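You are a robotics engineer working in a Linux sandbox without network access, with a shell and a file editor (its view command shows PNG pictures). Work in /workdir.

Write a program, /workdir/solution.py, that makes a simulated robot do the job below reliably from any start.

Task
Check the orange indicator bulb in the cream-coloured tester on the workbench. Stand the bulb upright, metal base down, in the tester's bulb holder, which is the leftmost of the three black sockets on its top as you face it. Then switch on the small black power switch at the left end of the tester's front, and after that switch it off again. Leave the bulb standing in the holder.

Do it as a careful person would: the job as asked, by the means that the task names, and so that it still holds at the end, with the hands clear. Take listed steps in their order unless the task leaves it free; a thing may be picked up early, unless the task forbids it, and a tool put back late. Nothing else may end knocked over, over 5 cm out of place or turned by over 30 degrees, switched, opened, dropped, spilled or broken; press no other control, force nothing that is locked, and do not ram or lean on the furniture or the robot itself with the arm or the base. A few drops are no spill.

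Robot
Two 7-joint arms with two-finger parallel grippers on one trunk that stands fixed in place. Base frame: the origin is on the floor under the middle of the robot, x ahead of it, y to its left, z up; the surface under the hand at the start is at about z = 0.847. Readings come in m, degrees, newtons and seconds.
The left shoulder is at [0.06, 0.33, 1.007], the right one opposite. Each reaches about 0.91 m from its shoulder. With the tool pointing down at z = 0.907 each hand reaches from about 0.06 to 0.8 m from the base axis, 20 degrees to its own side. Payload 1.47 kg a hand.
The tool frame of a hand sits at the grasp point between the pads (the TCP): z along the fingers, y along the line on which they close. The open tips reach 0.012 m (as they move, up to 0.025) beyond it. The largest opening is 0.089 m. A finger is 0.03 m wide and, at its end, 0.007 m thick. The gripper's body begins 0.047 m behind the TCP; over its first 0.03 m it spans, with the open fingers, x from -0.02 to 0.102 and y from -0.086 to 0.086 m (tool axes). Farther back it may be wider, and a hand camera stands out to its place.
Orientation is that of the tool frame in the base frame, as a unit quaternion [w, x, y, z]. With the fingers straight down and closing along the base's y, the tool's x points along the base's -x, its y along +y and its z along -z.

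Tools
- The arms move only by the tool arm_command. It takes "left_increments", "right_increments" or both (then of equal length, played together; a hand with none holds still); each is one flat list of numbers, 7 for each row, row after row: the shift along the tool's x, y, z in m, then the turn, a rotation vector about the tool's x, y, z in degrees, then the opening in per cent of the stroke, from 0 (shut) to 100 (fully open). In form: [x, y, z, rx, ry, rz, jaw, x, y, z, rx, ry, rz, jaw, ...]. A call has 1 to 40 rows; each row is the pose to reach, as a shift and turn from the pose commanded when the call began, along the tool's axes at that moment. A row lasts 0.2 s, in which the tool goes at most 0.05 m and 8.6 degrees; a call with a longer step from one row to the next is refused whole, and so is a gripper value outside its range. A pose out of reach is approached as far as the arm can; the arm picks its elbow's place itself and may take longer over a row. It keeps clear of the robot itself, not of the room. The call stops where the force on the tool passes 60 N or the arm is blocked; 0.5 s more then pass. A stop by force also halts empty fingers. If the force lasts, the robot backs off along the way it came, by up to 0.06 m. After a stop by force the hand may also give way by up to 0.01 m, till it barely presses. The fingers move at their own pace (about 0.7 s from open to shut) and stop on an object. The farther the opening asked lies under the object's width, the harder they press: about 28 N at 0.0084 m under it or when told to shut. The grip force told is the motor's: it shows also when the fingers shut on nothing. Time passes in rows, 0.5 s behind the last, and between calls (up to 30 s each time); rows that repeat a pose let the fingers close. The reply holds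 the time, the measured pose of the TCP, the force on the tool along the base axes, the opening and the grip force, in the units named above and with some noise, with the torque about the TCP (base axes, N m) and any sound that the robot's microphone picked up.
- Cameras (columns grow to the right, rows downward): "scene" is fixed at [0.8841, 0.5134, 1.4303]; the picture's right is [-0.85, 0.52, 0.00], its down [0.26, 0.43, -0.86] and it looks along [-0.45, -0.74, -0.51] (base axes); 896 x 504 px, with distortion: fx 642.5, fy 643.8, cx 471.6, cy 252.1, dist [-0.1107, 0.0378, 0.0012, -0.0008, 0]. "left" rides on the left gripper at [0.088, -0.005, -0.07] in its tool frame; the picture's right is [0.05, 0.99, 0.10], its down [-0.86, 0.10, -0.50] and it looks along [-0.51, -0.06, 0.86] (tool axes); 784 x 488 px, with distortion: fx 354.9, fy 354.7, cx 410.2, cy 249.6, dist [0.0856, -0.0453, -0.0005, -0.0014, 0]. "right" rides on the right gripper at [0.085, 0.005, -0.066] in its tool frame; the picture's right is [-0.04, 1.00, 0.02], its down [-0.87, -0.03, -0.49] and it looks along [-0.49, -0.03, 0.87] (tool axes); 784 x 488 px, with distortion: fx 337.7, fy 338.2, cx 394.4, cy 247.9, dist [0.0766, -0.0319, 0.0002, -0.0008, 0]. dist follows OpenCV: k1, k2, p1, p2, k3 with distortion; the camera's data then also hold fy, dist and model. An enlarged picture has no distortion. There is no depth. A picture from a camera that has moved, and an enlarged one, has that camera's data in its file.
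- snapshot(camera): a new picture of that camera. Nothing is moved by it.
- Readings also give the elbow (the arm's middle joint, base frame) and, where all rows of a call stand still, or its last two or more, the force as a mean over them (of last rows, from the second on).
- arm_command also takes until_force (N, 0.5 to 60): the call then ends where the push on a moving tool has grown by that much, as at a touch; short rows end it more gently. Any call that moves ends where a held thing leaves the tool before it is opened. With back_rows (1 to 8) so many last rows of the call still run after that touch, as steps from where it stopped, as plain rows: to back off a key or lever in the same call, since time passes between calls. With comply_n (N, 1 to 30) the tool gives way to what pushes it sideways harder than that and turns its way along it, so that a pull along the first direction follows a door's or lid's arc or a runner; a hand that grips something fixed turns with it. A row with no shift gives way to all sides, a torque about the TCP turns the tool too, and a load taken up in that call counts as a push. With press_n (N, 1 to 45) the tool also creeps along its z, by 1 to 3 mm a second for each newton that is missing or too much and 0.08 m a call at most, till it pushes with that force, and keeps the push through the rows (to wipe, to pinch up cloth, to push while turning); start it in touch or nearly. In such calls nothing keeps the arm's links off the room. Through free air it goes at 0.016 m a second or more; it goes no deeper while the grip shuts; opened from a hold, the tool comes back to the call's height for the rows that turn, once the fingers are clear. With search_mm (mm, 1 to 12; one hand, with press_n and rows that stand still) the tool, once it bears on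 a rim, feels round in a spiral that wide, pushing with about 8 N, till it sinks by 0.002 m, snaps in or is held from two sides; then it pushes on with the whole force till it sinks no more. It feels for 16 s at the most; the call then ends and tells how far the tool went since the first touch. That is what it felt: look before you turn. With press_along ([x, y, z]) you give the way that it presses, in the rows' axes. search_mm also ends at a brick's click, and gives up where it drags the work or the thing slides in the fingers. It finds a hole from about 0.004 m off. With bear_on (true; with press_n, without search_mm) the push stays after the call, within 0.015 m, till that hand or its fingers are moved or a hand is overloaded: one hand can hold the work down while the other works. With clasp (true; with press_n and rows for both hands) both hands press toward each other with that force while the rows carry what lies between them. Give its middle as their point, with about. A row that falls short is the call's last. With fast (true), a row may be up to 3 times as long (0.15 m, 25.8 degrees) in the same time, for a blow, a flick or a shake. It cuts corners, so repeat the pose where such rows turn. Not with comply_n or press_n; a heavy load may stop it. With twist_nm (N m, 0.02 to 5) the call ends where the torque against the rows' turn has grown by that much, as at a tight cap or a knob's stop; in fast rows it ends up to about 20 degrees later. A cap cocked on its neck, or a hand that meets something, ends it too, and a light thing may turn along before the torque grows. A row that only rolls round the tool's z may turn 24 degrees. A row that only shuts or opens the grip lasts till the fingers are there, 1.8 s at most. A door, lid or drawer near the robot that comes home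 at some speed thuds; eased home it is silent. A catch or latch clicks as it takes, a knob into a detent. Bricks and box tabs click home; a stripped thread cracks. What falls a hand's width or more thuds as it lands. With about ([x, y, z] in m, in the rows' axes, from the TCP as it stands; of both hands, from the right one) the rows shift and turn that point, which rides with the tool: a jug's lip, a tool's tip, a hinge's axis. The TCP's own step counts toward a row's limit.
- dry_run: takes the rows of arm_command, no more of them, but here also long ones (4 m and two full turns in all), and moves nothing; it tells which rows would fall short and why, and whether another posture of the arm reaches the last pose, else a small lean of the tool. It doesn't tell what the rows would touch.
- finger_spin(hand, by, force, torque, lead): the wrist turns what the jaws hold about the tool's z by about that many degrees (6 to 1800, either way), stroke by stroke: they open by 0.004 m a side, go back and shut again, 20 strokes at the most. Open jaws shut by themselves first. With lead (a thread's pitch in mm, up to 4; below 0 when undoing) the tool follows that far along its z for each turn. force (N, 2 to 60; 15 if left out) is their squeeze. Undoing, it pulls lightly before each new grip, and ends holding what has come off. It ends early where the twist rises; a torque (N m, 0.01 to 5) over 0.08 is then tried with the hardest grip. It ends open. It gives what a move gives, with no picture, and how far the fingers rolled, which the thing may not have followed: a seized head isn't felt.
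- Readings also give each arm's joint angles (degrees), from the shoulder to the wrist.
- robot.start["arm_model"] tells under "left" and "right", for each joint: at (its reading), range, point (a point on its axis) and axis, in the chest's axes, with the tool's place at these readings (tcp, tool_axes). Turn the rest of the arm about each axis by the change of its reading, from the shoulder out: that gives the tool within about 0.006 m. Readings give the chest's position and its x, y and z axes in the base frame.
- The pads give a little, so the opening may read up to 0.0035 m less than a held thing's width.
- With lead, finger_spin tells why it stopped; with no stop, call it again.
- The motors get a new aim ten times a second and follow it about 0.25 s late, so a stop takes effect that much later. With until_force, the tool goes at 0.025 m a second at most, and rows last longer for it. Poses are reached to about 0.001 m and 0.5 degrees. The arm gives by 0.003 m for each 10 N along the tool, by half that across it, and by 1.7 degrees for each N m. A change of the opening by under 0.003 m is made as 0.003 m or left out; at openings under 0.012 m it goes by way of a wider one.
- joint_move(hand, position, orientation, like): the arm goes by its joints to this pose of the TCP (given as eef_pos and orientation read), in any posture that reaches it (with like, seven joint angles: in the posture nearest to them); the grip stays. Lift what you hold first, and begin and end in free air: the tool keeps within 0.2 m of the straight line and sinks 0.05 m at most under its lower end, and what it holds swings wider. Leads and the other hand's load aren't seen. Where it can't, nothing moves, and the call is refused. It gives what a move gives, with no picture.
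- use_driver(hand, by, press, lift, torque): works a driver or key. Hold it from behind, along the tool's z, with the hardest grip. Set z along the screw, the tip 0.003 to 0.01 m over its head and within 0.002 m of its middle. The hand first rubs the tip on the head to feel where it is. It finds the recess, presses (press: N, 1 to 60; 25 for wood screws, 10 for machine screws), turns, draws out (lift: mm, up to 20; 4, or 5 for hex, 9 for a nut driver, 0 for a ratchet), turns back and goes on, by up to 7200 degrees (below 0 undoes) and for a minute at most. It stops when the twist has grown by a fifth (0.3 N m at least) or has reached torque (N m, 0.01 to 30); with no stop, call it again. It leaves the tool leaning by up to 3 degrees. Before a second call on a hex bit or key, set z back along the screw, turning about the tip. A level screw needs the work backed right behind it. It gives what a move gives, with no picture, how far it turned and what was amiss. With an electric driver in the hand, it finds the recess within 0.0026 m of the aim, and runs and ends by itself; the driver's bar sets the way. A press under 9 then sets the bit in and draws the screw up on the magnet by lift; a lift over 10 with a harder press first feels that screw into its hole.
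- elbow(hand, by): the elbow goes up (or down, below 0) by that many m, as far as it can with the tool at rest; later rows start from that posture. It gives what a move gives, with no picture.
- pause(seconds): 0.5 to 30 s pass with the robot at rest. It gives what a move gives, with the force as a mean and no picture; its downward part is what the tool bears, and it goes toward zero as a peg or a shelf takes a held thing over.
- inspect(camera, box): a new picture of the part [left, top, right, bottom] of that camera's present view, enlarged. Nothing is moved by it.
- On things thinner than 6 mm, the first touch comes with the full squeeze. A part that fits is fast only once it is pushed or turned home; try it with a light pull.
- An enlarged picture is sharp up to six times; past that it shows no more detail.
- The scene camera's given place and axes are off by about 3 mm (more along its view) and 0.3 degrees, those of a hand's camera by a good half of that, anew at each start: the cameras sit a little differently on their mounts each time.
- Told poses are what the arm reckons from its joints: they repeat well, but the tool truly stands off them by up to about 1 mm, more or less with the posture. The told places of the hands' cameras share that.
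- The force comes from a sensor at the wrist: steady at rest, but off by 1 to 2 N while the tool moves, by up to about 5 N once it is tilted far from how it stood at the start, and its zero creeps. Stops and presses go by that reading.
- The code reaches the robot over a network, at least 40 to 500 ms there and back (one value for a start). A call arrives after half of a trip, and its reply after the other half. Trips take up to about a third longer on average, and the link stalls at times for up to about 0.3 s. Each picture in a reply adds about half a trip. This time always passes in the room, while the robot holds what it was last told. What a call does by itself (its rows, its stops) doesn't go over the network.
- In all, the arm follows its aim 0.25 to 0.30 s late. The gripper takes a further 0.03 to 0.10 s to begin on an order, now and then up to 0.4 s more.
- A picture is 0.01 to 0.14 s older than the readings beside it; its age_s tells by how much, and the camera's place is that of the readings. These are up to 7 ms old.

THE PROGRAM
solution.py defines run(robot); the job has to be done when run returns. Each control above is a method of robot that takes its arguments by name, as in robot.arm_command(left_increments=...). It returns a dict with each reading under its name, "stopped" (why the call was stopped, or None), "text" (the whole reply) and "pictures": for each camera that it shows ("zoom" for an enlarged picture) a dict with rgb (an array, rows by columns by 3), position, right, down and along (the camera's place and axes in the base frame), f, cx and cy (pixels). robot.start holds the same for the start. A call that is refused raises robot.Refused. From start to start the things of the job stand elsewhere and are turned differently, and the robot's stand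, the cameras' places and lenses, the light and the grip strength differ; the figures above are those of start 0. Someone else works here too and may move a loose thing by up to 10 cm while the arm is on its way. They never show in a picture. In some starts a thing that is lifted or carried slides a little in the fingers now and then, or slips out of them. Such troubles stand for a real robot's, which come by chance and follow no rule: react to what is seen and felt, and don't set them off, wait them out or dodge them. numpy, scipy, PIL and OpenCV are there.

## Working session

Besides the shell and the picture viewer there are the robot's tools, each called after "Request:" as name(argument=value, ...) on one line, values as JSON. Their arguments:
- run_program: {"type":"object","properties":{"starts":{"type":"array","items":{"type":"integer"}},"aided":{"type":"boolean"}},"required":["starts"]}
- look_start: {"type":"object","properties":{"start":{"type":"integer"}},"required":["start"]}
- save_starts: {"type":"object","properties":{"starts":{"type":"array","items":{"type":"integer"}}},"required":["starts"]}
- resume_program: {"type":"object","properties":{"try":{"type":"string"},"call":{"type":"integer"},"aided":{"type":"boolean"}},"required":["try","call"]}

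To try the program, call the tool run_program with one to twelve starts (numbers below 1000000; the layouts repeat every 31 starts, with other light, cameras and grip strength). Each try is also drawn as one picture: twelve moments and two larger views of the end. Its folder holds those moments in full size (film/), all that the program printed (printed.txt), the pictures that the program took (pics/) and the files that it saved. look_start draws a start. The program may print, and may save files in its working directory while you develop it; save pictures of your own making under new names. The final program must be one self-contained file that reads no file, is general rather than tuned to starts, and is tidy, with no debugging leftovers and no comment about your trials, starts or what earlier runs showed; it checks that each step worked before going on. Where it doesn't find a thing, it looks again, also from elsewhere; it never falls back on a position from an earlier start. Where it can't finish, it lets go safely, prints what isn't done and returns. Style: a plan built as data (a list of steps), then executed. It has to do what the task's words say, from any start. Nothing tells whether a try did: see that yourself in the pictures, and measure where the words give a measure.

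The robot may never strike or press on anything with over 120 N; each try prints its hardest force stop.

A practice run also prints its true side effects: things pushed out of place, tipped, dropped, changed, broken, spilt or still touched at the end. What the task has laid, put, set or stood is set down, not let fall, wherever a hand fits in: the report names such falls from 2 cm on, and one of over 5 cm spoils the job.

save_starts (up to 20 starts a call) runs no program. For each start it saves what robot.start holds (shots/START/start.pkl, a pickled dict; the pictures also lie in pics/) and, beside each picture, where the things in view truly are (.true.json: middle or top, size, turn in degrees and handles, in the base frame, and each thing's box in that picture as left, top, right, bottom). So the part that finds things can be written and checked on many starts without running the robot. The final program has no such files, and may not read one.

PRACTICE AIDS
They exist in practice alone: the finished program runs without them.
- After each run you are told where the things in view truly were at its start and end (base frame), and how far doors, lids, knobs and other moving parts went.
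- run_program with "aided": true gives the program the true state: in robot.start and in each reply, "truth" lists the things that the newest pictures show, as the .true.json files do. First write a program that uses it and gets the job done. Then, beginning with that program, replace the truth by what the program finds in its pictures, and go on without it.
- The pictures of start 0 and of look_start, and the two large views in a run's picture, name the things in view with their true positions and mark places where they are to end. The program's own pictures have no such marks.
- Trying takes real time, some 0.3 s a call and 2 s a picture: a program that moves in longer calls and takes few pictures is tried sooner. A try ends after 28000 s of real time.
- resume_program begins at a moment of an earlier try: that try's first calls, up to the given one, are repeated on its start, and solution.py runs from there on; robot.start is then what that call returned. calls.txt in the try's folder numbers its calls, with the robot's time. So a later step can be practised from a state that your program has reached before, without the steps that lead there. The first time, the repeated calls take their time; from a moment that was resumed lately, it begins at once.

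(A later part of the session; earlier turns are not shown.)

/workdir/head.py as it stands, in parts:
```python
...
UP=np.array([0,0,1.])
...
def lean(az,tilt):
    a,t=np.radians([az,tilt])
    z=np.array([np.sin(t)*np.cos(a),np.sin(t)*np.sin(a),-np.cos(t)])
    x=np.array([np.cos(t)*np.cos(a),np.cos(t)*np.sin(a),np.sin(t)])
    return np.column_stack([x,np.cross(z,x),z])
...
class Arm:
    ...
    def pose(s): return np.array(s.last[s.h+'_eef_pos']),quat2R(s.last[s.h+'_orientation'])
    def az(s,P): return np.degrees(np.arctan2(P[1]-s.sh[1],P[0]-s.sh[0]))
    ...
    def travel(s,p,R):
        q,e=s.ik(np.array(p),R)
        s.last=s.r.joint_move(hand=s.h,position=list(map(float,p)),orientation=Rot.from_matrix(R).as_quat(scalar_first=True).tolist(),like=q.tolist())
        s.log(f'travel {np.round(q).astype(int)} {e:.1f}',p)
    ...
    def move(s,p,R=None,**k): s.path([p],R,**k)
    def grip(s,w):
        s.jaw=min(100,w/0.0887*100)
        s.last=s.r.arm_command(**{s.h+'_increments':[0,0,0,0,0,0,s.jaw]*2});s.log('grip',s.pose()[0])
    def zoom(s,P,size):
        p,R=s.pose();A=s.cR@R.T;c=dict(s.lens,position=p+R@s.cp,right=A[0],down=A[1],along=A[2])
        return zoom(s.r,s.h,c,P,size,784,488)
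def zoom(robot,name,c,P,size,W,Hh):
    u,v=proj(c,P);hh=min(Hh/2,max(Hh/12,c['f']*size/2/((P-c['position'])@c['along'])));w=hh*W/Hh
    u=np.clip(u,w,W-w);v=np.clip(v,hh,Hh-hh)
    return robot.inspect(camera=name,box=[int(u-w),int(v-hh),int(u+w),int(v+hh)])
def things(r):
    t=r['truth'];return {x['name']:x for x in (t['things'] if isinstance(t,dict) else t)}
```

Request:
run_program(starts=[1,2,3,4,5,6,7,8,9,10,11,12], aided=true)

```text
start 1: the program ran to its end; ended at 73 s after 53 calls; force stops 0; side effects: none; picture: runs/007_start1/film.png
truly, at the start (base frame, m): indicator bulb middle [0.507, -0.121, 0.866], turned -93.0 degrees; bulb holder top [0.745, 0.084, 0.93], turned -94.0 degrees; tester power switch middle [0.663, 0.105, 0.889], turned to 0.0 degrees (shut 0.0, open 50.0); relay middle [0.557, -0.094, 0.857], turned -45.0 degrees; relay middle [0.614, -0.135, 0.857], turned -141.0 degrees; injector tester bleed valve middle [0.599, -0.261, 0.874], turned to 90.0 degrees (shut 0.0, open 90.0); continuity test button middle [0.653, -0.099, 0.877], slid to -0.0 (shut 0.0, open 0.006); diesel injector middle [0.573, -0.272, 0.854], turned -4.0 degrees; scorched fuse middle [0.58, 0.04, 0.845], turned 52.0 degrees; tail light bulb middle [0.611, 0.129, 0.866], turned -58.0 degrees; fuse middle [0.65, 0.062, 0.845], turned 127.0 degrees; main bench second drawer middle [0.434, -0.004, 0.71], slid to 0.0 (shut 0.0, open 0.34); tail light bulb middle [0.611, 0.179, 0.866], turned -75.0 degrees; diesel injector middle [0.564, -0.401, 0.854], turned -4.0 degrees; injector tester lever middle [0.681, -0.424, 1.064], turned to -0.0 degrees (shut 0.0, open 35.0)
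truly, at the end (base frame, m): indicator bulb middle [0.507, -0.121, 0.866], turned -93.0 degrees; bulb holder top [0.745, 0.084, 0.93], turned -94.0 degrees; tester power switch middle [0.663, 0.105, 0.888], turned to 0.1 degrees (shut 0.0, open 50.0); tail light bulb middle [0.611, 0.129, 0.866], turned -58.0 degrees; tail light bulb middle [0.611, 0.179, 0.866], turned -75.0 degrees; fuse middle [0.65, 0.062, 0.845], turned 127.0 degrees; scorched fuse middle [0.58, 0.04, 0.845], turned 52.0 degrees; chamber pressure dial middle [0.674, 0.25, 0.89], turned to 0.0 degrees (shut 0.0, open 180.0); continuity test button middle [0.653, -0.099, 0.877], slid to -0.0 (shut 0.0, open 0.006); relay middle [0.557, -0.094, 0.857], turned -45.0 degrees; relay middle [0.614, -0.135, 0.857], turned -141.0 degrees; spark test button middle [0.687, 0.374, 0.892], slid to -0.0 (shut 0.0, open 0.006); radiator cap tester lever middle [0.658, -0.743, 1.064], turned to -0.0 degrees (shut 0.0, open 35.0); radiator cap middle [0.533, -0.652, 0.852], turned -87.0 degrees; radiator cap middle [0.539, -0.563, 0.852], turned -94.0 degrees; new spark plug middle [0.617, 0.434, 0.851], turned -2.0 degrees
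truly, parts that move: tester power switch turns from 0 (shut) to 50 (open) degrees: 0 at the start, 0 to 23.6 on the way, 0.1 at the end; injector tester bleed valve turns from 0 (shut) to 90 (open) degrees: 90 at the start, 90 to 90 on the way, 90 at the end; continuity test button slides from 0 (shut) to 6 (open) mm: -0 at the start, -0 to -0 on the way, -0 at the end; main bench second drawer slides from 0 (shut) to 340 (open) mm: 0 at the start, 0 to 0 on the way, 0 at the end; injector tester lever turns from 0 (shut) to 35 (open) degrees: -0 at the start, -0 to -0 on the way, -0 at the end; radiator cap tester lever turns from 0 (shut) to 35 (open) degrees: -0 at the start, -0 to -0 on the way, -0 at the end; radiator cap tester bleed valve turns from 0 (shut) to 90 (open) degrees: 90 at the start, 90 to 90 on the way, 90 at the end; main bench third drawer slides from 0 (shut) to 340 (open) mm: 0 at the start, 0 to 0 on the way, 0 at the end
left 2/-3 5/-3 8/-4 2/-12 4 last [-4.3  1.4  7.7]  None 23.3
23.6
left -35/6 -38/6 -41/6 -41/6 -41/6 -41/6 -2/6 17 last [ 30.6 -10.4 -41.2] : the arm was blocked (h None 28.2
left -29/1 -32/1 -38/1 -41/1 -41/1 -41/1 -3/1 11 last [ 34.4 -12.1 -41.1] : the arm was blocked (h None 27.7

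start 2: the program ran to its end; ended at 63 s after 43 calls; force stops 0; side effects: none; picture: runs/007_start2/film.png
truly, at the start (base frame, m): indicator bulb middle [0.684, 0.027, 0.872], turned -101.0 degrees; bulb holder top [0.789, 0.125, 0.936], turned -88.0 degrees; tester power switch middle [0.705, 0.137, 0.894], turned to 0.0 degrees (shut 0.0, open 50.0); relay middle [0.619, -0.02, 0.863], turned -117.0 degrees; relay middle [0.622, -0.12, 0.863], turned -110.0 degrees; scorched fuse middle [0.602, 0.047, 0.851], turned 132.0 degrees; tail light bulb middle [0.639, 0.166, 0.872], turned -79.0 degrees; tail light bulb middle [0.638, 0.211, 0.872], turned -36.0 degrees
truly, at the end (base frame, m): indicator bulb middle [0.684, 0.027, 0.872], turned -101.0 degrees; bulb holder top [0.789, 0.125, 0.936], turned -88.0 degrees; tester power switch middle [0.705, 0.137, 0.894], turned to 0.0 degrees (shut 0.0, open 50.0); tail light bulb middle [0.639, 0.166, 0.872], turned -79.0 degrees; tail light bulb middle [0.638, 0.211, 0.872], turned -36.0 degrees; fuse middle [0.711, 0.089, 0.851], turned 64.0 degrees; chamber pressure dial middle [0.701, 0.282, 0.896], turned to 0.0 degrees (shut 0.0, open 180.0); scorched fuse middle [0.602, 0.047, 0.851], turned 132.0 degrees; relay middle [0.619, -0.02, 0.863], turned -117.0 degrees; continuity test button middle [0.716, -0.068, 0.883], slid to -0.0 (shut 0.0, open 0.006); spark test button middle [0.702, 0.407, 0.898], slid to -0.0 (shut 0.0, open 0.006); relay middle [0.622, -0.12, 0.863], turned -110.0 degrees; new spark plug middle [0.626, 0.46, 0.857], turned 4.0 degrees; main bench second drawer middle [0.489, 0.005, 0.715], slid to 0.0 (shut 0.0, open 0.34); injector tester bleed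 valve middle [0.679, -0.233, 0.88], turned to 90.0 degrees (shut 0.0, open 90.0); new spark plug middle [0.624, 0.51, 0.857], turned -3.0 degrees
truly, parts that move: tester power switch turns from 0 (shut) to 50 (open) degrees: 0 at the start, 0 to 33.5 on the way, 0 at the end; radiator cap tester bleed valve turns from 0 (shut) to 90 (open) degrees: 90 at the start, 90 to 90 on the way, 90 at the end; continuity test button slides from 0 (shut) to 6 (open) mm: -0 at the start, -0 to -0 on the way, -0 at the end; chamber pressure dial turns from 0 (shut) to 180 (open) degrees: 0 at the start, 0 to 0 on the way, 0 at the end; injector tester bleed valve turns from 0 (shut) to 90 (open) degrees: 90 at the start, 90 to 90 on the way, 90 at the end; main bench second drawer slides from 0 (shut) to 340 (open) mm: 0 at the start, 0 to 0 on the way, 0 at the end; spark test button slides from 0 (shut) to 6 (open) mm: -0 at the start, -0 to -0 on the way, -0 at the end
left -0/-4 3/-4 8/-5 9/-6 -0/-16 5 last [-8.6  1.3  8.6]  None 16.8
33.5
left -31/8 -33/8 -33/9 -33/10 -32/11 -33/12 -33/13 16 last [ 14.   -8.2 -32.7]  None 20.5
left -7/1 1 last [ 13.5  -8.  -33.1] : the arm was blocked (h None 21.0

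start 3: the program ran to its end; ended at 68 s after 53 calls; force stops 0; side effects: none; picture: runs/007_start3/film.png
truly, at the start (base frame, m): indicator bulb middle [0.472, -0.206, 0.871], turned 109.0 degrees; bulb holder top [0.741, -0.104, 0.935], turned -87.0 degrees; tester power switch middle [0.657, -0.092, 0.894], turned to 0.0 degrees (shut 0.0, open 50.0); relay middle [0.552, -0.303, 0.86], turned -133.0 degrees; tail light bulb middle [0.606, -0.021, 0.871], turned -38.0 degrees; chamber pressure dial middle [0.651, 0.053, 0.895], turned to 0.0 degrees (shut 0.0, open 180.0); fuse middle [0.563, -0.133, 0.85], turned 106.0 degrees; new spark plug middle [0.573, 0.229, 0.856], turned 5.0 degrees; spark test button middle [0.65, 0.178, 0.897], slid to -0.0 (shut 0.0, open 0.006); tail light bulb middle [0.609, -0.07, 0.871], turned -74.0 degrees; new spark plug middle [0.571, 0.279, 0.856], turned -2.0 degrees; relay middle [0.624, -0.256, 0.86], turned -98.0 degrees; scorched fuse middle [0.655, -0.189, 0.85], turned 145.0 degrees; continuity test button middle [0.671, -0.297, 0.882], slid to -0.0 (shut 0.0, open 0.006); main bench second drawer middle [0.442, -0.227, 0.715], slid to 0.0 (shut 0.0, open 0.34)
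truly, at the end (base frame, m): indicator bulb middle [0.472, -0.206, 0.871], turned 109.0 degrees; bulb holder top [0.741, -0.104, 0.935], turned -87.0 degrees; tester power switch middle [0.657, -0.092, 0.893], turned to 0.0 degrees (shut 0.0, open 50.0); tail light bulb middle [0.609, -0.07, 0.871], turned -74.0 degrees; tail light bulb middle [0.606, -0.021, 0.871], turned -38.0 degrees; fuse middle [0.563, -0.133, 0.85], turned 106.0 degrees; scorched fuse middle [0.655, -0.189, 0.85], turned 145.0 degrees; chamber pressure dial middle [0.651, 0.053, 0.895], turned to 0.0 degrees (shut 0.0, open 180.0); relay middle [0.624, -0.256, 0.86], turned -98.0 degrees; continuity test button middle [0.671, -0.297, 0.882], slid to -0.0 (shut 0.0, open 0.006); relay middle [0.552, -0.303, 0.86], turned -133.0 degrees; spark test button middle [0.65, 0.178, 0.897], slid to -0.0 (shut 0.0, open 0.006); new spark plug middle [0.573, 0.229, 0.856], turned 5.0 degrees; fouled spark plug middle [0.562, 0.5, 0.856], turned -7.0 degrees; injector tester bleed valve middle [0.635, -0.463, 0.879], turned to 90.0 degrees (shut 0.0, open 90.0); fouled spark plug middle [0.564, 0.449, 0.856], turned 0.0 degrees
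truly, parts that move: tester power switch turns from 0 (shut) to 50 (open) degrees: 0 at the start, 0 to 26.1 on the way, 0 at the end; chamber pressure dial turns from 0 (shut) to 180 (open) degrees: 0 at the start, 0 to 0 on the way, 0 at the end; spark test button slides from 0 (shut) to 6 (open) mm: -0 at the start, -0 to -0 on the way, -0 at the end; continuity test button slides from 0 (shut) to 6 (open) mm: -0 at the start, -0 to -0 on the way, -0 at the end; main bench second drawer slides from 0 (shut) to 340 (open) mm: 0 at the start, 0 to 0 on the way, 0 at the end; blast button slides from 0 (shut) to 6 (open) mm: -0 at the start, -0 to -0 on the way, -0 at the end; injector tester bleed valve turns from 0 (shut) to 90 (open) degrees: 90 at the start, 90 to 90 on the way, 90 at the end
right 0/-3 4/-4 5/-6 0/-13 4 last [-5.9 -1.7  5.1]  None 22.9
26.1
right -34/8 -38/8 -39/8 -39/8 -40/8 -40/8 -5/9 17 last [ 24.2  11.  -39.9] ): the arm was blocked ( None 27.7
right -30/1 -35/1 -39/1 -40/1 -40/1 -40/1 -6/1 11 last [ 28.7  12.2 -40. ] ): the arm was blocked ( None 27.8

start 4: the program ran to its end; ended at 85 s after 55 calls; force stops 0; side effects: none; picture: runs/007_start4/film.png
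truly, at the start (base frame, m): indicator bulb middle [0.343, -0.376, 0.879], turned -129.0 degrees; bulb holder top [0.694, -0.086, 0.943], turned -92.0 degrees; tester power switch middle [0.61, -0.068, 0.901], turned to 0.0 degrees (shut 0.0, open 50.0); tail light bulb middle [0.557, 0.009, 0.879], turned -92.0 degrees; tail light bulb middle [0.567, -0.037, 0.879], turned -69.0 degrees; chamber pressure dial middle [0.617, 0.077, 0.903], turned to 0.0 degrees (shut 0.0, open 180.0); fuse middle [0.517, -0.123, 0.858], turned 43.0 degrees; scorched fuse middle [0.514, -0.172, 0.858], turned 130.0 degrees; spark test button middle [0.626, 0.202, 0.905], slid to -0.0 (shut 0.0, open 0.006); relay middle [0.587, -0.208, 0.868], turned -42.0 degrees; relay middle [0.534, -0.337, 0.868], turned -59.0 degrees; new spark plug middle [0.554, 0.26, 0.864], turned 0.0 degrees
truly, at the end (base frame, m): indicator bulb middle [0.343, -0.376, 0.879], turned -129.0 degrees; bulb holder top [0.694, -0.086, 0.943], turned -92.0 degrees; tester power switch middle [0.61, -0.068, 0.901], turned to 0.0 degrees (shut 0.0, open 50.0); tail light bulb middle [0.567, -0.037, 0.879], turned -69.0 degrees; tail light bulb middle [0.557, 0.009, 0.879], turned -92.0 degrees; fuse middle [0.517, -0.123, 0.858], turned 43.0 degrees; chamber pressure dial middle [0.617, 0.077, 0.903], turned to 0.0 degrees (shut 0.0, open 180.0); scorched fuse middle [0.514, -0.172, 0.858], turned 130.0 degrees; relay middle [0.587, -0.208, 0.868], turned -42.0 degrees; continuity test button middle [0.607, -0.273, 0.89], slid to -0.0 (shut 0.0, open 0.006); spark test button middle [0.626, 0.202, 0.905], slid to -0.0 (shut 0.0, open 0.006); relay middle [0.534, -0.337, 0.868], turned -59.0 degrees;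 new spark plug middle [0.554, 0.26, 0.864], turned 0.0 degrees; fouled spark plug middle [0.565, 0.53, 0.864], turned -12.0 degrees; fouled spark plug middle [0.563, 0.48, 0.864], turned -5.0 degrees; injector tester bleed valve middle [0.558, -0.436, 0.887], turned to 90.0 degrees (shut 0.0, open 90.0)
truly, parts that move: tester power switch turns from 0 (shut) to 50 (open) degrees: 0 at the start, 0 to 26 on the way, 0 at the end; chamber pressure dial turns from 0 (shut) to 180 (open) degrees: 0 at the start, 0 to 0 on the way, 0 at the end; spark test button slides from 0 (shut) to 6 (open) mm: -0 at the start, -0 to -0 on the way, -0 at the end; blast button slides from 0 (shut) to 6 (open) mm: -0 at the start, -0 to -0 on the way, -0 at the end; plug cleaner lid turns from 0 (shut) to 100 (open) degrees: -0 at the start, -0 to -0 on the way, -0 at the end; continuity test button slides from 0 (shut) to 6 (open) mm: -0 at the start, -0 to -0 on the way, -0 at the end; injector tester bleed valve turns from 0 (shut) to 90 (open) degrees: 90 at the start, 90 to 90 on the way, 90 at the end
right 1/-3 4/-3 6/-5 0/-13 4 last [-5.9 -1.9  6.3]  None 19.3
26.0
right -41/6 -44/7 -45/7 -45/7 -45/8 -45/9 -4/9 18 last [ 27.   16.5 -44.7] ): the arm was blocked ( None 27.8
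right -34/0 -39/1 -44/2 -44/2 -44/3 -44/4 -4/5 12 last [ 28.8  16.3 -44.3] ): the arm was blocked ( None 28.0

start 5: the program ran to its end; ended at 72 s after 51 calls; force stops 2, the hardest at 62 N; side effects: none; picture: runs/007_start5/film.png
truly, at the start (base frame, m): indicator bulb middle [0.338, -0.332, 0.871], turned -97.0 degrees; bulb holder top [0.712, -0.174, 0.936], turned -97.0 degrees; tester power switch middle [0.63, -0.149, 0.894], turned to 0.0 degrees (shut 0.0, open 50.0); tail light bulb middle [0.584, -0.068, 0.871], turned -97.0 degrees; tail light bulb middle [0.572, -0.123, 0.871], turned -63.0 degrees; chamber pressure dial middle [0.649, -0.006, 0.896], turned to 0.0 degrees (shut 0.0, open 180.0); spark test button middle [0.667, 0.118, 0.898], slid to -0.0 (shut 0.0, open 0.006); new spark plug middle [0.6, 0.181, 0.857], turned -5.0 degrees; fuse middle [0.622, -0.194, 0.85], turned 142.0 degrees; relay middle [0.569, -0.292, 0.862], turned -132.0 degrees; new spark plug middle [0.606, 0.231, 0.857], turned -12.0 degrees; scorched fuse middle [0.618, -0.246, 0.85], turned 32.0 degrees; relay middle [0.579, -0.353, 0.862], turned 67.0 degrees; continuity test button middle [0.611, -0.354, 0.883], slid to -0.0 (shut 0.0, open 0.006)
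truly, at the end (base frame, m): indicator bulb middle [0.338, -0.332, 0.871], turned -97.0 degrees; bulb holder top [0.712, -0.174, 0.936], turned -97.0 degrees; tester power switch middle [0.63, -0.149, 0.894], turned to 0.1 degrees (shut 0.0, open 50.0); tail light bulb middle [0.572, -0.123, 0.871], turned -63.0 degrees; tail light bulb middle [0.584, -0.068, 0.871], turned -97.0 degrees; fuse middle [0.622, -0.194, 0.85], turned 142.0 degrees; scorched fuse middle [0.618, -0.246, 0.85], turned 32.0 degrees; chamber pressure dial middle [0.649, -0.006, 0.896], turned to 0.0 degrees (shut 0.0, open 180.0); relay middle [0.569, -0.292, 0.862], turned -132.0 degrees; continuity test button middle [0.611, -0.354, 0.883], slid to -0.0 (shut 0.0, open 0.006); relay middle [0.579, -0.353, 0.862], turned 67.0 degrees; spark test button middle [0.667, 0.118, 0.898], slid to -0.0 (shut 0.0, open 0.006); new spark plug middle [0.6, 0.181, 0.857], turned -5.0 degrees; new spark plug middle [0.606, 0.231, 0.857], turned -12.0 degrees; diesel injector middle [0.523, -0.522, 0.86], turned -7.0 degrees; fouled spark plug middle [0.632, 0.45, 0.857], turned -17.0 degrees
truly, parts that move: tester power switch turns from 0 (shut) to 50 (open) degrees: 0 at the start, 0 to 28.9 on the way, 0.1 at the end; chamber pressure dial turns from 0 (shut) to 180 (open) degrees: 0 at the start, 0 to 0 on the way, 0 at the end; spark test button slides from 0 (shut) to 6 (open) mm: -0 at the start, -0 to -0 on the way, -0 at the end; continuity test button slides from 0 (shut) to 6 (open) mm: -0 at the start, -0 to -0 on the way, -0 at the end; injector tester bleed valve turns from 0 (shut) to 90 (open) degrees: 90 at the start, 90 to 90 on the way, 90 at the end; main bench second drawer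 slides from 0 (shut) to 340 (open) mm: 0 at the start, 0 to 0 on the way, 0 at the end
right 0/-3 3/-4 7/-4 6/-9 2/-15 5 last [-8.3 -1.4  6.2]  None 22.4
28.9
right -31/8 -35/8 -39/8 -43/8 -46/8 -48/8 -1/8 16 last [ 29.6  13.1 -47.8] ): the force on the tool None 27.2
right -18/0 -25/0 -29/0 -35/0 -40/1 -45/1 -3/1 9 last [ 31.5  13.2 -45.2] ): the force on the tool None 27.8

start 6: the program ran to its end; ended at 69 s after 43 calls; force stops 0; side effects: none; picture: runs/007_start6/film.png
truly, at the start (base frame, m): indicator bulb middle [0.288, -0.115, 0.874], turned -176.0 degrees; bulb holder top [0.714, 0.074, 0.938], turned -91.0 degrees; tester power switch middle [0.63, 0.09, 0.897], turned to 0.0 degrees (shut 0.0, open 50.0); relay middle [0.516, -0.058, 0.864], turned -52.0 degrees; continuity test button middle [0.633, -0.115, 0.885], slid to -0.0 (shut 0.0, open 0.006); injector tester bleed valve middle [0.587, -0.279, 0.882], turned to 90.0 degrees (shut 0.0, open 90.0); relay middle [0.619, -0.087, 0.864], turned -102.0 degrees; diesel injector middle [0.562, -0.292, 0.862], turned -1.0 degrees; scorched fuse middle [0.607, -0.029, 0.853], turned 98.0 degrees; tail light bulb middle [0.576, 0.166, 0.874], turned -91.0 degrees; fuse middle [0.574, 0.068, 0.853], turned 59.0 degrees; tail light bulb middle [0.58, 0.118, 0.874], turned -86.0 degrees; chamber pressure dial middle [0.634, 0.235, 0.898], turned to 0.0 degrees (shut 0.0, open 180.0); main bench second drawer middle [0.408, -0.032, 0.718], slid to 0.0 (shut 0.0, open 0.34); injector tester lever middle [0.678, -0.438, 1.072], turned to -0.0 degrees (shut 0.0, open 35.0); diesel injector middle [0.56, -0.422, 0.862], turned -1.0 degrees
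truly, at the end (base frame, m): indicator bulb middle [0.288, -0.115, 0.874], turned -176.0 degrees; bulb holder top [0.714, 0.074, 0.938], turned -91.0 degrees; tester power switch middle [0.63, 0.09, 0.897], turned to 0.0 degrees (shut 0.0, open 50.0); tail light bulb middle [0.58, 0.118, 0.874], turned -86.0 degrees; tail light bulb middle [0.576, 0.166, 0.874], turned -91.0 degrees; fuse middle [0.574, 0.068, 0.853], turned 59.0 degrees; chamber pressure dial middle [0.634, 0.235, 0.898], turned to 0.0 degrees (shut 0.0, open 180.0); scorched fuse middle [0.607, -0.029, 0.853], turned 98.0 degrees; relay middle [0.516, -0.058, 0.864], turned -52.0 degrees; relay middle [0.619, -0.087, 0.864], turned -102.0 degrees; continuity test button middle [0.633, -0.115, 0.885], slid to -0.0 (shut 0.0, open 0.006); spark test button middle [0.639, 0.36, 0.9], slid to -0.0 (shut 0.0, open 0.006); radiator cap middle [0.545, -0.584, 0.86], turned -91.0 degrees; radiator cap middle [0.543, -0.674, 0.86], turned -84.0 degrees; new spark plug middle [0.566, 0.416, 0.859], turned 1.0 degrees; radiator cap tester bleed valve middle [0.582, -0.599, 0.882], turned to 90.0 degrees (shut 0.0, open 90.0)
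truly, parts that move: tester power switch turns from 0 (shut) to 50 (open) degrees: 0 at the start, 0 to 26.1 on the way, 0 at the end; continuity test button slides from 0 (shut) to 6 (open) mm: -0 at the start, -0 to -0 on the way, -0 at the end; injector tester bleed valve turns from 0 (shut) to 90 (open) degrees: 90 at the start, 90 to 90 on the way, 90 at the end; chamber pressure dial turns from 0 (shut) to 180 (open) degrees: 0 at the start, 0 to 0 on the way, 0 at the end; main bench second drawer slides from 0 (shut) to 340 (open) mm: 0 at the start, 0 to 0 on the way, 0 at the end; injector tester lever turns from 0 (shut) to 35 (open) degrees: -0 at the start, -0 to -0 on the way, -0 at the end; radiator cap tester bleed valve turns from 0 (shut) to 90 (open) degrees: 90 at the start, 90 to 90 on the way, 90 at the end; main bench third drawer slides from 0 (shut) to 340 (open) mm: 0 at the start, 0 to 0 on the way, 0 at the end
left 1/-3 1/-6 -0/-9 0/-12 4 last [-0.3  0.  -0.1]  None 18.4
26.1
left -23/6 -27/6 -31/6 -32/8 -33/10 -33/12 -34/14 14 last [ 14.1 -10.2 -33.4]  None 28.0
left -34/3 -34/7 -35/10 -35/14 4 last [  8.  -10.1 -34.6]  None 27.6

start 7: the program ran to its end; ended at 57 s after 42 calls; force stops 0; side effects: none; picture: runs/007_start7/film.png
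truly, at the start (base frame, m): indicator bulb middle [0.408, -0.184, 0.864], turned 84.0 degrees; bulb holder top [0.789, 0.138, 0.928], turned -86.0 degrees; tester power switch middle [0.704, 0.147, 0.887], turned to 0.0 degrees (shut 0.0, open 50.0); relay middle [0.585, -0.062, 0.855], turned -74.0 degrees; tail light bulb middle [0.643, 0.218, 0.864], turned -86.0 degrees; injector tester bleed valve middle [0.692, -0.224, 0.872], turned to 90.0 degrees (shut 0.0, open 90.0); diesel injector middle [0.668, -0.239, 0.853], turned 4.0 degrees; tail light bulb middle [0.657, 0.165, 0.864], turned -114.0 degrees
truly, at the end (base frame, m): indicator bulb middle [0.408, -0.184, 0.864], turned 84.0 degrees; bulb holder top [0.789, 0.138, 0.928], turned -86.0 degrees; tester power switch middle [0.704, 0.147, 0.887], turned to 0.0 degrees (shut 0.0, open 50.0); tail light bulb middle [0.657, 0.165, 0.864], turned -114.0 degrees; tail light bulb middle [0.643, 0.218, 0.864], turned -86.0 degrees; fuse middle [0.632, 0.121, 0.843], turned 97.0 degrees; chamber pressure dial middle [0.696, 0.292, 0.889], turned to 0.0 degrees (shut 0.0, open 180.0); scorched fuse middle [0.624, 0.05, 0.843], turned 132.0 degrees; relay middle [0.703, -0.023, 0.855], turned -138.0 degrees; continuity test button middle [0.723, -0.057, 0.876], slid to -0.0 (shut 0.0, open 0.006); relay middle [0.585, -0.062, 0.855], turned -74.0 degrees; spark test button middle [0.691, 0.417, 0.891], slid to -0.0 (shut 0.0, open 0.006); new spark plug middle [0.613, 0.466, 0.85], turned 6.0 degrees; main bench second drawer middle [0.493, 0.007, 0.708], slid to 0.0 (shut 0.0, open 0.34); injector tester bleed valve middle [0.692, -0.224, 0.872], turned to 90.0 degrees (shut 0.0, open 90.0); new spark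 plug middle [0.61, 0.517, 0.85], turned -1.0 degrees
truly, parts that move: tester power switch turns from 0 (shut) to 50 (open) degrees: 0 at the start, 0 to 50 on the way, 0 at the end; injector tester bleed valve turns from 0 (shut) to 90 (open) degrees: 90 at the start, 90 to 90 on the way, 90 at the end; continuity test button slides from 0 (shut) to 6 (open) mm: -0 at the start, -0 to -0 on the way, -0 at the end; chamber pressure dial turns from 0 (shut) to 180 (open) degrees: 0 at the start, 0 to 0 on the way, 0 at the end; main bench second drawer slides from 0 (shut) to 340 (open) mm: 0 at the start, 0 to 0 on the way, 0 at the end; spark test button slides from 0 (shut) to 6 (open) mm: -0 at the start, -0 to -0 on the way, -0 at the end
left -0/-2 2/-4 6/-4 10/-4 12/-5 -1/-18 6 last [-9.5  2.3 12. ]  click 18.5
50.0
left -8/0 -12/0 -16/1 -18/1 -21/1 -24/2 -15/13 8 last [ 13.2  -2.7 -24. ]  click 27.8
left -23/0 -27/0 -32/0 -33/1 -33/0 -34/0 -7/1 7 last [ 11.9  -4.1 -33.8] : the arm was blocked (h None 28.0

start 8: the program ran to its end; ended at 66 s after 52 calls; force stops 0; side effects: none; picture: runs/007_start8/film.png
truly, at the start (base frame, m): indicator bulb middle [0.615, -0.021, 0.865], turned 23.0 degrees; bulb holder top [0.762, 0.05, 0.929], turned -83.0 degrees; tester power switch middle [0.677, 0.055, 0.887], turned to 0.0 degrees (shut 0.0, open 50.0); relay middle [0.577, -0.077, 0.854], turned -124.0 degrees; relay middle [0.618, -0.217, 0.854], turned -100.0 degrees; scorched fuse middle [0.636, -0.057, 0.844], turned 58.0 degrees; tail light bulb middle [0.623, 0.079, 0.865], turned -40.0 degrees; fuse middle [0.643, 0.036, 0.844], turned 103.0 degrees; continuity test button middle [0.706, -0.148, 0.876], slid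 to -0.0 (shut 0.0, open 0.006); tail light bulb middle [0.623, 0.126, 0.865], turned -23.0 degrees; main bench second drawer middle [0.473, -0.096, 0.708], slid to 0.0 (shut 0.0, open 0.34); chamber pressure dial middle [0.66, 0.199, 0.889], turned to 0.0 degrees (shut 0.0, open 180.0)
truly, at the end (base frame, m): indicator bulb middle [0.615, -0.021, 0.865], turned 23.0 degrees; bulb holder top [0.762, 0.05, 0.929], turned -83.0 degrees; tester power switch middle [0.677, 0.055, 0.887], turned to 0.0 degrees (shut 0.0, open 50.0); tail light bulb middle [0.623, 0.079, 0.865], turned -40.0 degrees; tail light bulb middle [0.623, 0.126, 0.865], turned -23.0 degrees; fuse middle [0.643, 0.036, 0.844], turned 103.0 degrees; chamber pressure dial middle [0.66, 0.199, 0.889], turned to 0.0 degrees (shut 0.0, open 180.0); scorched fuse middle [0.636, -0.057, 0.844], turned 58.0 degrees; relay middle [0.577, -0.077, 0.854], turned -124.0 degrees; continuity test button middle [0.706, -0.148, 0.876], slid to -0.0 (shut 0.0, open 0.006); relay middle [0.618, -0.217, 0.854], turned -100.0 degrees; new spark plug middle [0.569, 0.369, 0.85], turned 9.0 degrees; main bench second drawer middle [0.473, -0.096, 0.708], slid to 0.0 (shut 0.0, open 0.34); injector tester bleed valve middle [0.684, -0.317, 0.873], turned to 90.0 degrees (shut 0.0, open 90.0); new spark plug middle [0.563, 0.419, 0.85], turned 2.0 degrees; diesel injector middle [0.661, -0.333, 0.853], turned 7.0 degrees
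truly, parts that move: tester power switch turns from 0 (shut) to 50 (open) degrees: 0 at the start, 0 to 30.9 on the way, 0 at the end; continuity test button slides from 0 (shut) to 6 (open) mm: -0 at the start, -0 to -0 on the way, -0 at the end; main bench second drawer slides from 0 (shut) to 340 (open) mm: 0 at the start, 0 to 0 on the way, 0 at the end; chamber pressure dial turns from 0 (shut) to 180 (open) degrees: 0 at the start, 0 to 0 on the way, 0 at the end; injector tester bleed valve turns from 0 (shut) to 90 (open) degrees: 90 at the start, 90 to 90 on the way, 90 at the end; spark test button slides from 0 (shut) to 6 (open) mm: -0 at the start, -0 to -0 on the way, -0 at the end
left 1/-3 5/-3 7/-3 10/-4 1/-15 5 last [-6.3  4.2 10.4]  None 13.9
30.9
left -31/7 -32/8 -32/8 -32/8 -32/8 -32/8 -7/8 16 last [ 16.3  -6.2 -32.3] : the arm was blocked (h None 20.3
left -24/0 -29/1 -32/1 -32/1 -32/1 -33/1 -6/2 10 last [ 22.5 -10.6 -32.8] : the arm was blocked (h None 19.6

start 9: the program ran to its end; ended at 86 s after 52 calls; force stops 0; side effects: none; picture: runs/007_start9/film.png
truly, at the start (base frame, m): indicator bulb middle [0.272, -0.261, 0.869], turned -159.0 degrees; bulb holder top [0.736, -0.054, 0.933], turned -92.0 degrees; tester power switch middle [0.652, -0.036, 0.892], turned to 0.0 degrees (shut 0.0, open 50.0); tail light bulb middle [0.599, 0.042, 0.869], turned -92.0 degrees; tail light bulb middle [0.598, -0.003, 0.869], turned -85.0 degrees; chamber pressure dial middle [0.659, 0.109, 0.893], turned to 0.0 degrees (shut 0.0, open 180.0); spark test button middle [0.668, 0.234, 0.895], slid to -0.0 (shut 0.0, open 0.006); new spark plug middle [0.596, 0.292, 0.854], turned 0.0 degrees; relay middle [0.564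, -0.209, 0.86], turned 31.0 degrees; new spark plug middle [0.598, 0.342, 0.854], turned -7.0 degrees; fuse middle [0.609, -0.126, 0.848], turned 80.0 degrees; relay middle [0.563, -0.283, 0.86], turned -59.0 degrees
truly, at the end (base frame, m): indicator bulb middle [0.272, -0.261, 0.869], turned -159.0 degrees; bulb holder top [0.736, -0.054, 0.933], turned -92.0 degrees; tester power switch middle [0.652, -0.036, 0.892], turned to 0.0 degrees (shut 0.0, open 50.0); tail light bulb middle [0.598, -0.003, 0.869], turned -85.0 degrees; tail light bulb middle [0.599, 0.042, 0.869], turned -92.0 degrees; scorched fuse middle [0.653, -0.12, 0.848], turned 135.0 degrees; fuse middle [0.609, -0.126, 0.848], turned 80.0 degrees; chamber pressure dial middle [0.659, 0.109, 0.893], turned to 0.0 degrees (shut 0.0, open 180.0); relay middle [0.564, -0.209, 0.86], turned 31.0 degrees; continuity test button middle [0.649, -0.241, 0.88], slid to -0.0 (shut 0.0, open 0.006); relay middle [0.563, -0.283, 0.86], turned -59.0 degrees; injector tester lever middle [0.687, -0.564, 1.068], turned to -0.0 degrees (shut 0.0, open 35.0); new spark plug middle [0.596, 0.292, 0.854], turned 0.0 degrees; diesel injector middle [0.569, -0.545, 0.858], turned -2.0 degrees; radiator cap middle [0.55, -0.707, 0.855], turned -92.0 degrees; radiator cap tester bleed valve middle [0.587, -0.723, 0.877], turned to 90.0 degrees (shut 0.0, open 90.0)
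truly, parts that move: tester power switch turns from 0 (shut) to 50 (open) degrees: 0 at the start, 0 to 33.4 on the way, 0 at the end; chamber pressure dial turns from 0 (shut) to 180 (open) degrees: 0 at the start, 0 to 0 on the way, 0 at the end; spark test button slides from 0 (shut) to 6 (open) mm: -0 at the start, -0 to -0 on the way, -0 at the end; injector tester lever turns from 0 (shut) to 35 (open) degrees: -0 at the start, -0 to -0 on the way, -0 at the end; radiator cap tester bleed valve turns from 0 (shut) to 90 (open) degrees: 90 at the start, 90 to 90 on the way, 90 at the end; injector tester bleed valve turns from 0 (shut) to 90 (open) degrees: 90 at the start, 90 to 90 on the way, 90 at the end; continuity test button slides from 0 (shut) to 6 (open) mm: -0 at the start, -0 to -0 on the way, -0 at the end; main bench second drawer slides from 0 (shut) to 340 (open) mm: 0 at the start, 0 to 0 on the way, 0 at the end
left 2/-1 4/-1 5/-5 0/-11 -0/-14 5 last [-0.3  0.6  0.2]  None 21.9
33.3
left -29/8 -29/8 -29/8 -29/8 -29/8 -30/9 -8/9 15 last [ 13.  -10.2 -29.5] : the arm was blocked (h None 27.7
left -28/1 -29/2 -29/2 -29/3 -29/4 -29/5 -6/6 11 last [ 15.3 -11.4 -29.2] : the arm was blocked (h None 28.2

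start 10: the program ran to its end; ended at 62 s after 50 calls; force stops 0; side effects: none; picture: runs/007_start10/film.png
truly, at the start (base frame, m): indicator bulb middle [0.422, -0.151, 0.874], turned -64.0 degrees; bulb holder top [0.826, 0.096, 0.938], turned -93.0 degrees; tester power switch middle [0.743, 0.116, 0.897], turned to 0.0 degrees (shut 0.0, open 50.0); relay middle [0.624, -0.131, 0.864], turned -123.0 degrees; relay middle [0.672, -0.014, 0.864], turned -110.0 degrees; fuse middle [0.642, 0.077, 0.853], turned 31.0 degrees
truly, at the end (base frame, m): indicator bulb middle [0.422, -0.151, 0.874], turned -64.0 degrees; bulb holder top [0.826, 0.096, 0.938], turned -93.0 degrees; tester power switch middle [0.743, 0.116, 0.897], turned to 0.1 degrees (shut 0.0, open 50.0); tail light bulb middle [0.686, 0.142, 0.874], turned -38.0 degrees; tail light bulb middle [0.691, 0.194, 0.874], turned -93.0 degrees; scorched fuse middle [0.739, 0.066, 0.853], turned 106.0 degrees; fuse middle [0.642, 0.077, 0.853], turned 31.0 degrees; chamber pressure dial middle [0.752, 0.261, 0.898], turned to 0.0 degrees (shut 0.0, open 180.0); relay middle [0.672, -0.014, 0.864], turned -110.0 degrees; continuity test button middle [0.737, -0.089, 0.885], slid to -0.0 (shut 0.0, open 0.006); spark test button middle [0.763, 0.385, 0.9], slid to -0.0 (shut 0.0, open 0.006); new spark plug middle [0.692, 0.444, 0.859], turned -1.0 degrees; main bench second drawer middle [0.516, 0.003, 0.718], slid to 0.0 (shut 0.0, open 0.34); injector tester bleed valve middle [0.685, -0.251, 0.882], turned to 90.0 degrees (shut 0.0, open 90.0); new spark plug middle [0.695, 0.495, 0.859], turned -8.0 degrees; radiator cap middle [0.625, -0.644, 0.86], turned 94.0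 degrees
truly, parts that move: tester power switch turns from 0 (shut) to 50 (open) degrees: 0 at the start, 0 to 25.1 on the way, 0.1 at the end; radiator cap tester bleed valve turns from 0 (shut) to 90 (open) degrees: 90 at the start, 90 to 90 on the way, 90 at the end; radiator cap tester lever turns from 0 (shut) to 35 (open) degrees: -0 at the start, -0 to -0 on the way, -0 at the end; continuity test button slides from 0 (shut) to 6 (open) mm: -0 at the start, -0 to -0 on the way, -0 at the end; chamber pressure dial turns from 0 (shut) to 180 (open) degrees: 0 at the start, 0 to 0 on the way, 0 at the end; injector tester bleed valve turns from 0 (shut) to 90 (open) degrees: 90 at the start, 90 to 90 on the way, 90 at the end; main bench second drawer slides from 0 (shut) to 340 (open) mm: 0 at the start, 0 to 0 on the way, 0 at the end; spark test button slides from 0 (shut) to 6 (open) mm: -0 at the start, -0 to -0 on the way, -0 at the end
left 0/-3 3/-5 -0/-10 0/-12 4 last [ 0.1  0.1 -0.1]  None 21.7
24.9
left -24/6 -27/6 -28/6 -28/7 -28/7 -28/7 -3/7 15 last [ 22.7  -4.7 -28.1] : the arm was blocked (h None 27.9
left -20/0 -24/0 -28/0 -27/1 -28/1 -28/1 -4/1 10 last [ 28.4  -6.6 -28.5] : the arm was blocked (h None 27.2

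start 11: the program ran to its end; ended at 58 s after 43 calls; force stops 0; side effects: none; picture: runs/007_start11/film.png
truly, at the start (base frame, m): indicator bulb middle [0.527, -0.22, 0.869], turned 170.0 degrees; bulb holder top [0.727, 0.005, 0.933], turned -89.0 degrees; tester power switch middle [0.643, 0.019, 0.892], turned to 0.0 degrees (shut 0.0, open 50.0); tail light bulb middle [0.574, 0.092, 0.869], turned -99.0 degrees; relay middle [0.529, -0.1, 0.858], turned -137.0 degrees; tail light bulb middle [0.585, 0.038, 0.869], turned -64.0 degrees; chamber pressure dial middle [0.643, 0.164, 0.893], turned to 0.0 degrees (shut 0.0, open 180.0); fuse middle [0.54, -0.023, 0.848], turned 41.0 degrees; relay middle [0.587, -0.256, 0.858], turned -34.0 degrees; continuity test button middle [0.651, -0.186, 0.88], slid to -0.0 (shut 0.0, open 0.006); spark test button middle [0.645, 0.289, 0.895], slid to -0.0 (shut 0.0, open 0.006); injector tester bleed valve middle [0.61, -0.352, 0.877], turned to 90.0 degrees (shut 0.0, open 90.0); diesel injector middle [0.585, -0.365, 0.857], turned 1.0 degrees
truly, at the end (base frame, m): indicator bulb middle [0.527, -0.22, 0.869], turned 170.0 degrees; bulb holder top [0.727, 0.005, 0.933], turned -89.0 degrees; tester power switch middle [0.643, 0.019, 0.892], turned to 0.1 degrees (shut 0.0, open 50.0); tail light bulb middle [0.585, 0.038, 0.869], turned -64.0 degrees; tail light bulb middle [0.574, 0.092, 0.869], turned -99.0 degrees; scorched fuse middle [0.638, -0.045, 0.848], turned 93.0 degrees; fuse middle [0.54, -0.023, 0.848], turned 41.0 degrees; chamber pressure dial middle [0.643, 0.164, 0.893], turned to 0.0 degrees (shut 0.0, open 180.0); relay middle [0.529, -0.1, 0.858], turned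 -137.0 degrees; continuity test button middle [0.651, -0.186, 0.88], slid to -0.0 (shut 0.0, open 0.006); relay middle [0.587, -0.256, 0.858], turned -34.0 degrees; new spark plug middle [0.57, 0.343, 0.854], turned 3.0 degrees; radiator cap middle [0.576, -0.657, 0.855], turned -89.0 degrees; injector tester lever middle [0.705, -0.508, 1.067], turned to -0.0 degrees (shut 0.0, open 35.0); radiator cap tester bleed valve middle [0.614, -0.672, 0.877], turned to 90.0 degrees (shut 0.0, open 90.0); injector tester bleed valve middle [0.61, -0.352, 0.877], turned to 90.0 degrees (shut 0.0, open 90.0)
truly, parts that move: tester power switch turns from 0 (shut) to 50 (open) degrees: 0 at the start, 0 to 25.3 on the way, 0.1 at the end; chamber pressure dial turns from 0 (shut) to 180 (open) degrees: 0 at the start, 0 to 0 on the way, 0 at the end; continuity test button slides from 0 (shut) to 6 (open) mm: -0 at the start, -0 to -0 on the way, -0 at the end; spark test button slides from 0 (shut) to 6 (open) mm: -0 at the start, -0 to -0 on the way, -0 at the end; injector tester bleed valve turns from 0 (shut) to 90 (open) degrees: 90 at the start, 90 to 90 on the way, 90 at the end; injector tester lever turns from 0 (shut) to 35 (open) degrees: -0 at the start, -0 to -0 on the way, -0 at the end; radiator cap tester bleed valve turns from 0 (shut) to 90 (open) degrees: 90 at the start, 90 to 90 on the way, 90 at the end; radiator cap tester lever turns from 0 (shut) to 35 (open) degrees: -0 at the start, -0 to -0 on the way, -0 at the end
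left 0/-3 3/-4 0/-9 0/-12 4 last [-0.8 -0.1  0.3]  None 22.5
25.3
left -26/6 -29/6 -32/7 -33/8 -34/10 -34/11 -34/13 15 last [ 15.9 -12.5 -34.1]  None 28.1
left -35/1 -34/2 -4/4 3 last [ 16.2 -12.7 -34.2] : the arm was blocked (h None 27.8

start 12: the program ran to its end; ended at 81 s after 56 calls; force stops 0; side effects: none; picture: runs/007_start12/film.png
truly, at the start (base frame, m): indicator bulb middle [0.428, -0.146, 0.865], turned -134.0 degrees; bulb holder top [0.717, 0.033, 0.929], turned -86.0 degrees; tester power switch middle [0.632, 0.042, 0.888], turned to 0.0 degrees (shut 0.0, open 50.0); tail light bulb middle [0.56, 0.111, 0.865], turned -130.0 degrees; chamber pressure dial middle [0.623, 0.187, 0.889], turned to 0.0 degrees (shut 0.0, open 180.0); tail light bulb middle [0.581, 0.057, 0.865], turned -25.0 degrees; relay middle [0.541, -0.143, 0.855], turned -72.0 degrees; new spark plug middle [0.542, 0.362, 0.85], turned 6.0 degrees; spark test button middle [0.619, 0.312, 0.891], slid to -0.0 (shut 0.0, open 0.006); scorched fuse middle [0.583, -0.065, 0.844], turned 145.0 degrees; relay middle [0.602, -0.195, 0.855], turned -88.0 degrees; new spark plug middle [0.538, 0.412, 0.85], turned -1.0 degrees; continuity test button middle [0.651, -0.162, 0.876], slid to -0.0 (shut 0.0, open 0.006); fuse middle [0.631, 0.026, 0.844], turned 77.0 degrees; injector tester bleed valve middle [0.619, -0.329, 0.873], turned to 90.0 degrees (shut 0.0, open 90.0)
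truly, at the end (base frame, m): indicator bulb middle [0.428, -0.146, 0.865], turned -134.0 degrees; bulb holder top [0.717, 0.033, 0.929], turned -86.0 degrees; tester power switch middle [0.632, 0.042, 0.888], turned to 0.0 degrees (shut 0.0, open 50.0); tail light bulb middle [0.581, 0.057, 0.865], turned -25.0 degrees; fuse middle [0.631, 0.026, 0.844], turned 77.0 degrees; tail light bulb middle [0.56, 0.111, 0.865], turned -130.0 degrees; chamber pressure dial middle [0.623, 0.187, 0.889], turned to 0.0 degrees (shut 0.0, open 180.0); scorched fuse middle [0.583, -0.065, 0.844], turned 145.0 degrees; continuity test button middle [0.651, -0.162, 0.876], slid to -0.0 (shut 0.0, open 0.006); relay middle [0.541, -0.143, 0.855], turned -72.0 degrees; relay middle [0.602, -0.195, 0.855], turned -88.0 degrees; spark test button middle [0.619, 0.312, 0.891], slid to -0.0 (shut 0.0, open 0.006); injector tester bleed valve middle [0.619, -0.329, 0.873], turned to 90.0 degrees (shut 0.0, open 90.0); radiator cap middle [0.602, -0.636, 0.851], turned 94.0 degrees; injector tester lever middle [0.723, -0.48, 1.063], turned to -0.0 degrees (shut 0.0, open 35.0); radiator cap tester bleed valve middle [0.641, -0.648, 0.873], turned to 90.0 degrees (shut 0.0, open 90.0)
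truly, parts that move: tester power switch turns from 0 (shut) to 50 (open) degrees: 0 at the start, 0 to 28.3 on the way, 0 at the end; chamber pressure dial turns from 0 (shut) to 180 (open) degrees: 0 at the start, 0 to 0 on the way, 0 at the end; spark test button slides from 0 (shut) to 6 (open) mm: -0 at the start, -0 to -0 on the way, -0 at the end; continuity test button slides from 0 (shut) to 6 (open) mm: -0 at the start, -0 to -0 on the way, -0 at the end; injector tester bleed valve turns from 0 (shut) to 90 (open) degrees: 90 at the start, 90 to 90 on the way, 90 at the end; injector tester lever turns from 0 (shut) to 35 (open) degrees: -0 at the start, -0 to -0 on the way, -0 at the end; radiator cap tester bleed valve turns from 0 (shut) to 90 (open) degrees: 90 at the start, 90 to 90 on the way, 90 at the end; main bench second drawer slides from 0 (shut) to 340 (open) mm: 0 at the start, 0 to 0 on the way, 0 at the end
left 0/-3 3/-3 7/-4 3/-11 1/-15 5 last [-3.6  0.4  2.8]  None 21.7
28.0
left -37/7 -37/7 -37/8 -37/9 -37/10 -37/11 -7/11 17 last [ 16.1  -6.7 -37.1] : the arm was blocked (h None 27.8
left -37/3 -38/4 -37/7 -37/8 -37/10 -37/12 -6/13 13 last [ 15.  -10.3 -37.1] : the arm was blocked (h None 28.1
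```

```bash
cd /workdir && cat > body.py <<'E'
def run(robot):
    Arm.log=lambda s,*a:s.last['stopped'] and print('  stop',s.last['stopped'][:120]) or s.last.get('heard') and print('  heard',s.last['heard'])
    a,w=Arm(robot,'left'),Arm(robot,'right')
    T=things(robot.start);rec=[]
    def keep(tag,arm,r):
        t=things(r);T.update(t);rec.append((tag,arm.h,arm.pose(),arm.last[arm.h+'_gripper_width'],r,a.pose(),a.last[a.h+'_gripper_width']))
        pickle.dump((T,rec),open('rec.pkl','wb'))
    def rel(tag):
        T.update(things(a.last));b=T['indicator bulb'];p,R=a.pose();print(tag,np.round(R.T@(b['centre']-p)*1000),b['tilt'],a.last[a.h+'_gripper_width'],end=' | ')
    H=np.array(T['bulb holder']['top']); yaw=T['bulb holder']['yaw']+90
    Y=Rot.from_euler('z',yaw,degrees=True).as_matrix()
    B=lambda:np.array(T['indicator bulb']['centre'])+UP*0.010
    w.travel([0.35,-0.65,1.15],lean(-40,25)); keep('fingers',w,w.zoom(w.pose()[0],0.09))
    RH=lean(a.az(H),45);RB=lean(a.az(B()),45);B0=B()
    a.travel(B()+UP*0.18,RB); keep('wide',a,robot.snapshot(camera=a.h))
    keep('fingers',a,a.zoom(a.pose()[0],0.09))
    off=-RB[:,2]*0.014
    a.move(B()+off+UP*0.08+RB[:,1]*0.07,RB); keep('bulb',a,a.zoom(B(),0.09))
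    a.move(B()+off+UP*0.06,RB); keep('bulb',a,a.zoom(B(),0.09)); print('moved',B()-B0,end=' ')
    a.move(B()+off+UP*0.05,RB,jaw=55)
    a.move(B()+off,RB,step=0.015); keep('bulb',a,a.zoom(B(),0.07)); print(B()-B0)
    a.grip(0.020); rel('grip')
    a.move(B()+off+UP*0.20,RB); rel('lift')
    G=lambda:a.pose()[0]+a.pose()[1][:,2]*0.014
    keep('held',a,a.zoom(G(),0.07))
    off=-RH[:,2]*0.014
    a.move(H+off+UP*0.12,RH); rel('carry')
    try: w.travel(H+Y@[-0.19,-0.20,0.06],lean(yaw+40,80))
    except robot.Refused as e: print('refused',e)
    a.move(H+off+UP*(0.034+0.014+0.012),RH); rel('hover')
    keep('held',a,a.zoom(G(),0.07)); keep('watch',w,w.zoom(H+UP*0.035,0.10))
    a.move(H+off+UP*(0.034-0.004),RH,step=0.002,until_force=3); rel('down')
    a.grip(0.045)
    a.move(a.pose()[0]+UP*0.06-RH[:,2]*0.02,RH,step=0.015)
    keep('placed',a,a.zoom(H+UP*0.034,0.08));keep('placed',w,w.zoom(H+UP*0.035,0.10))
E
cat head.py body.py > solution.py
```

```text
(no output)
```

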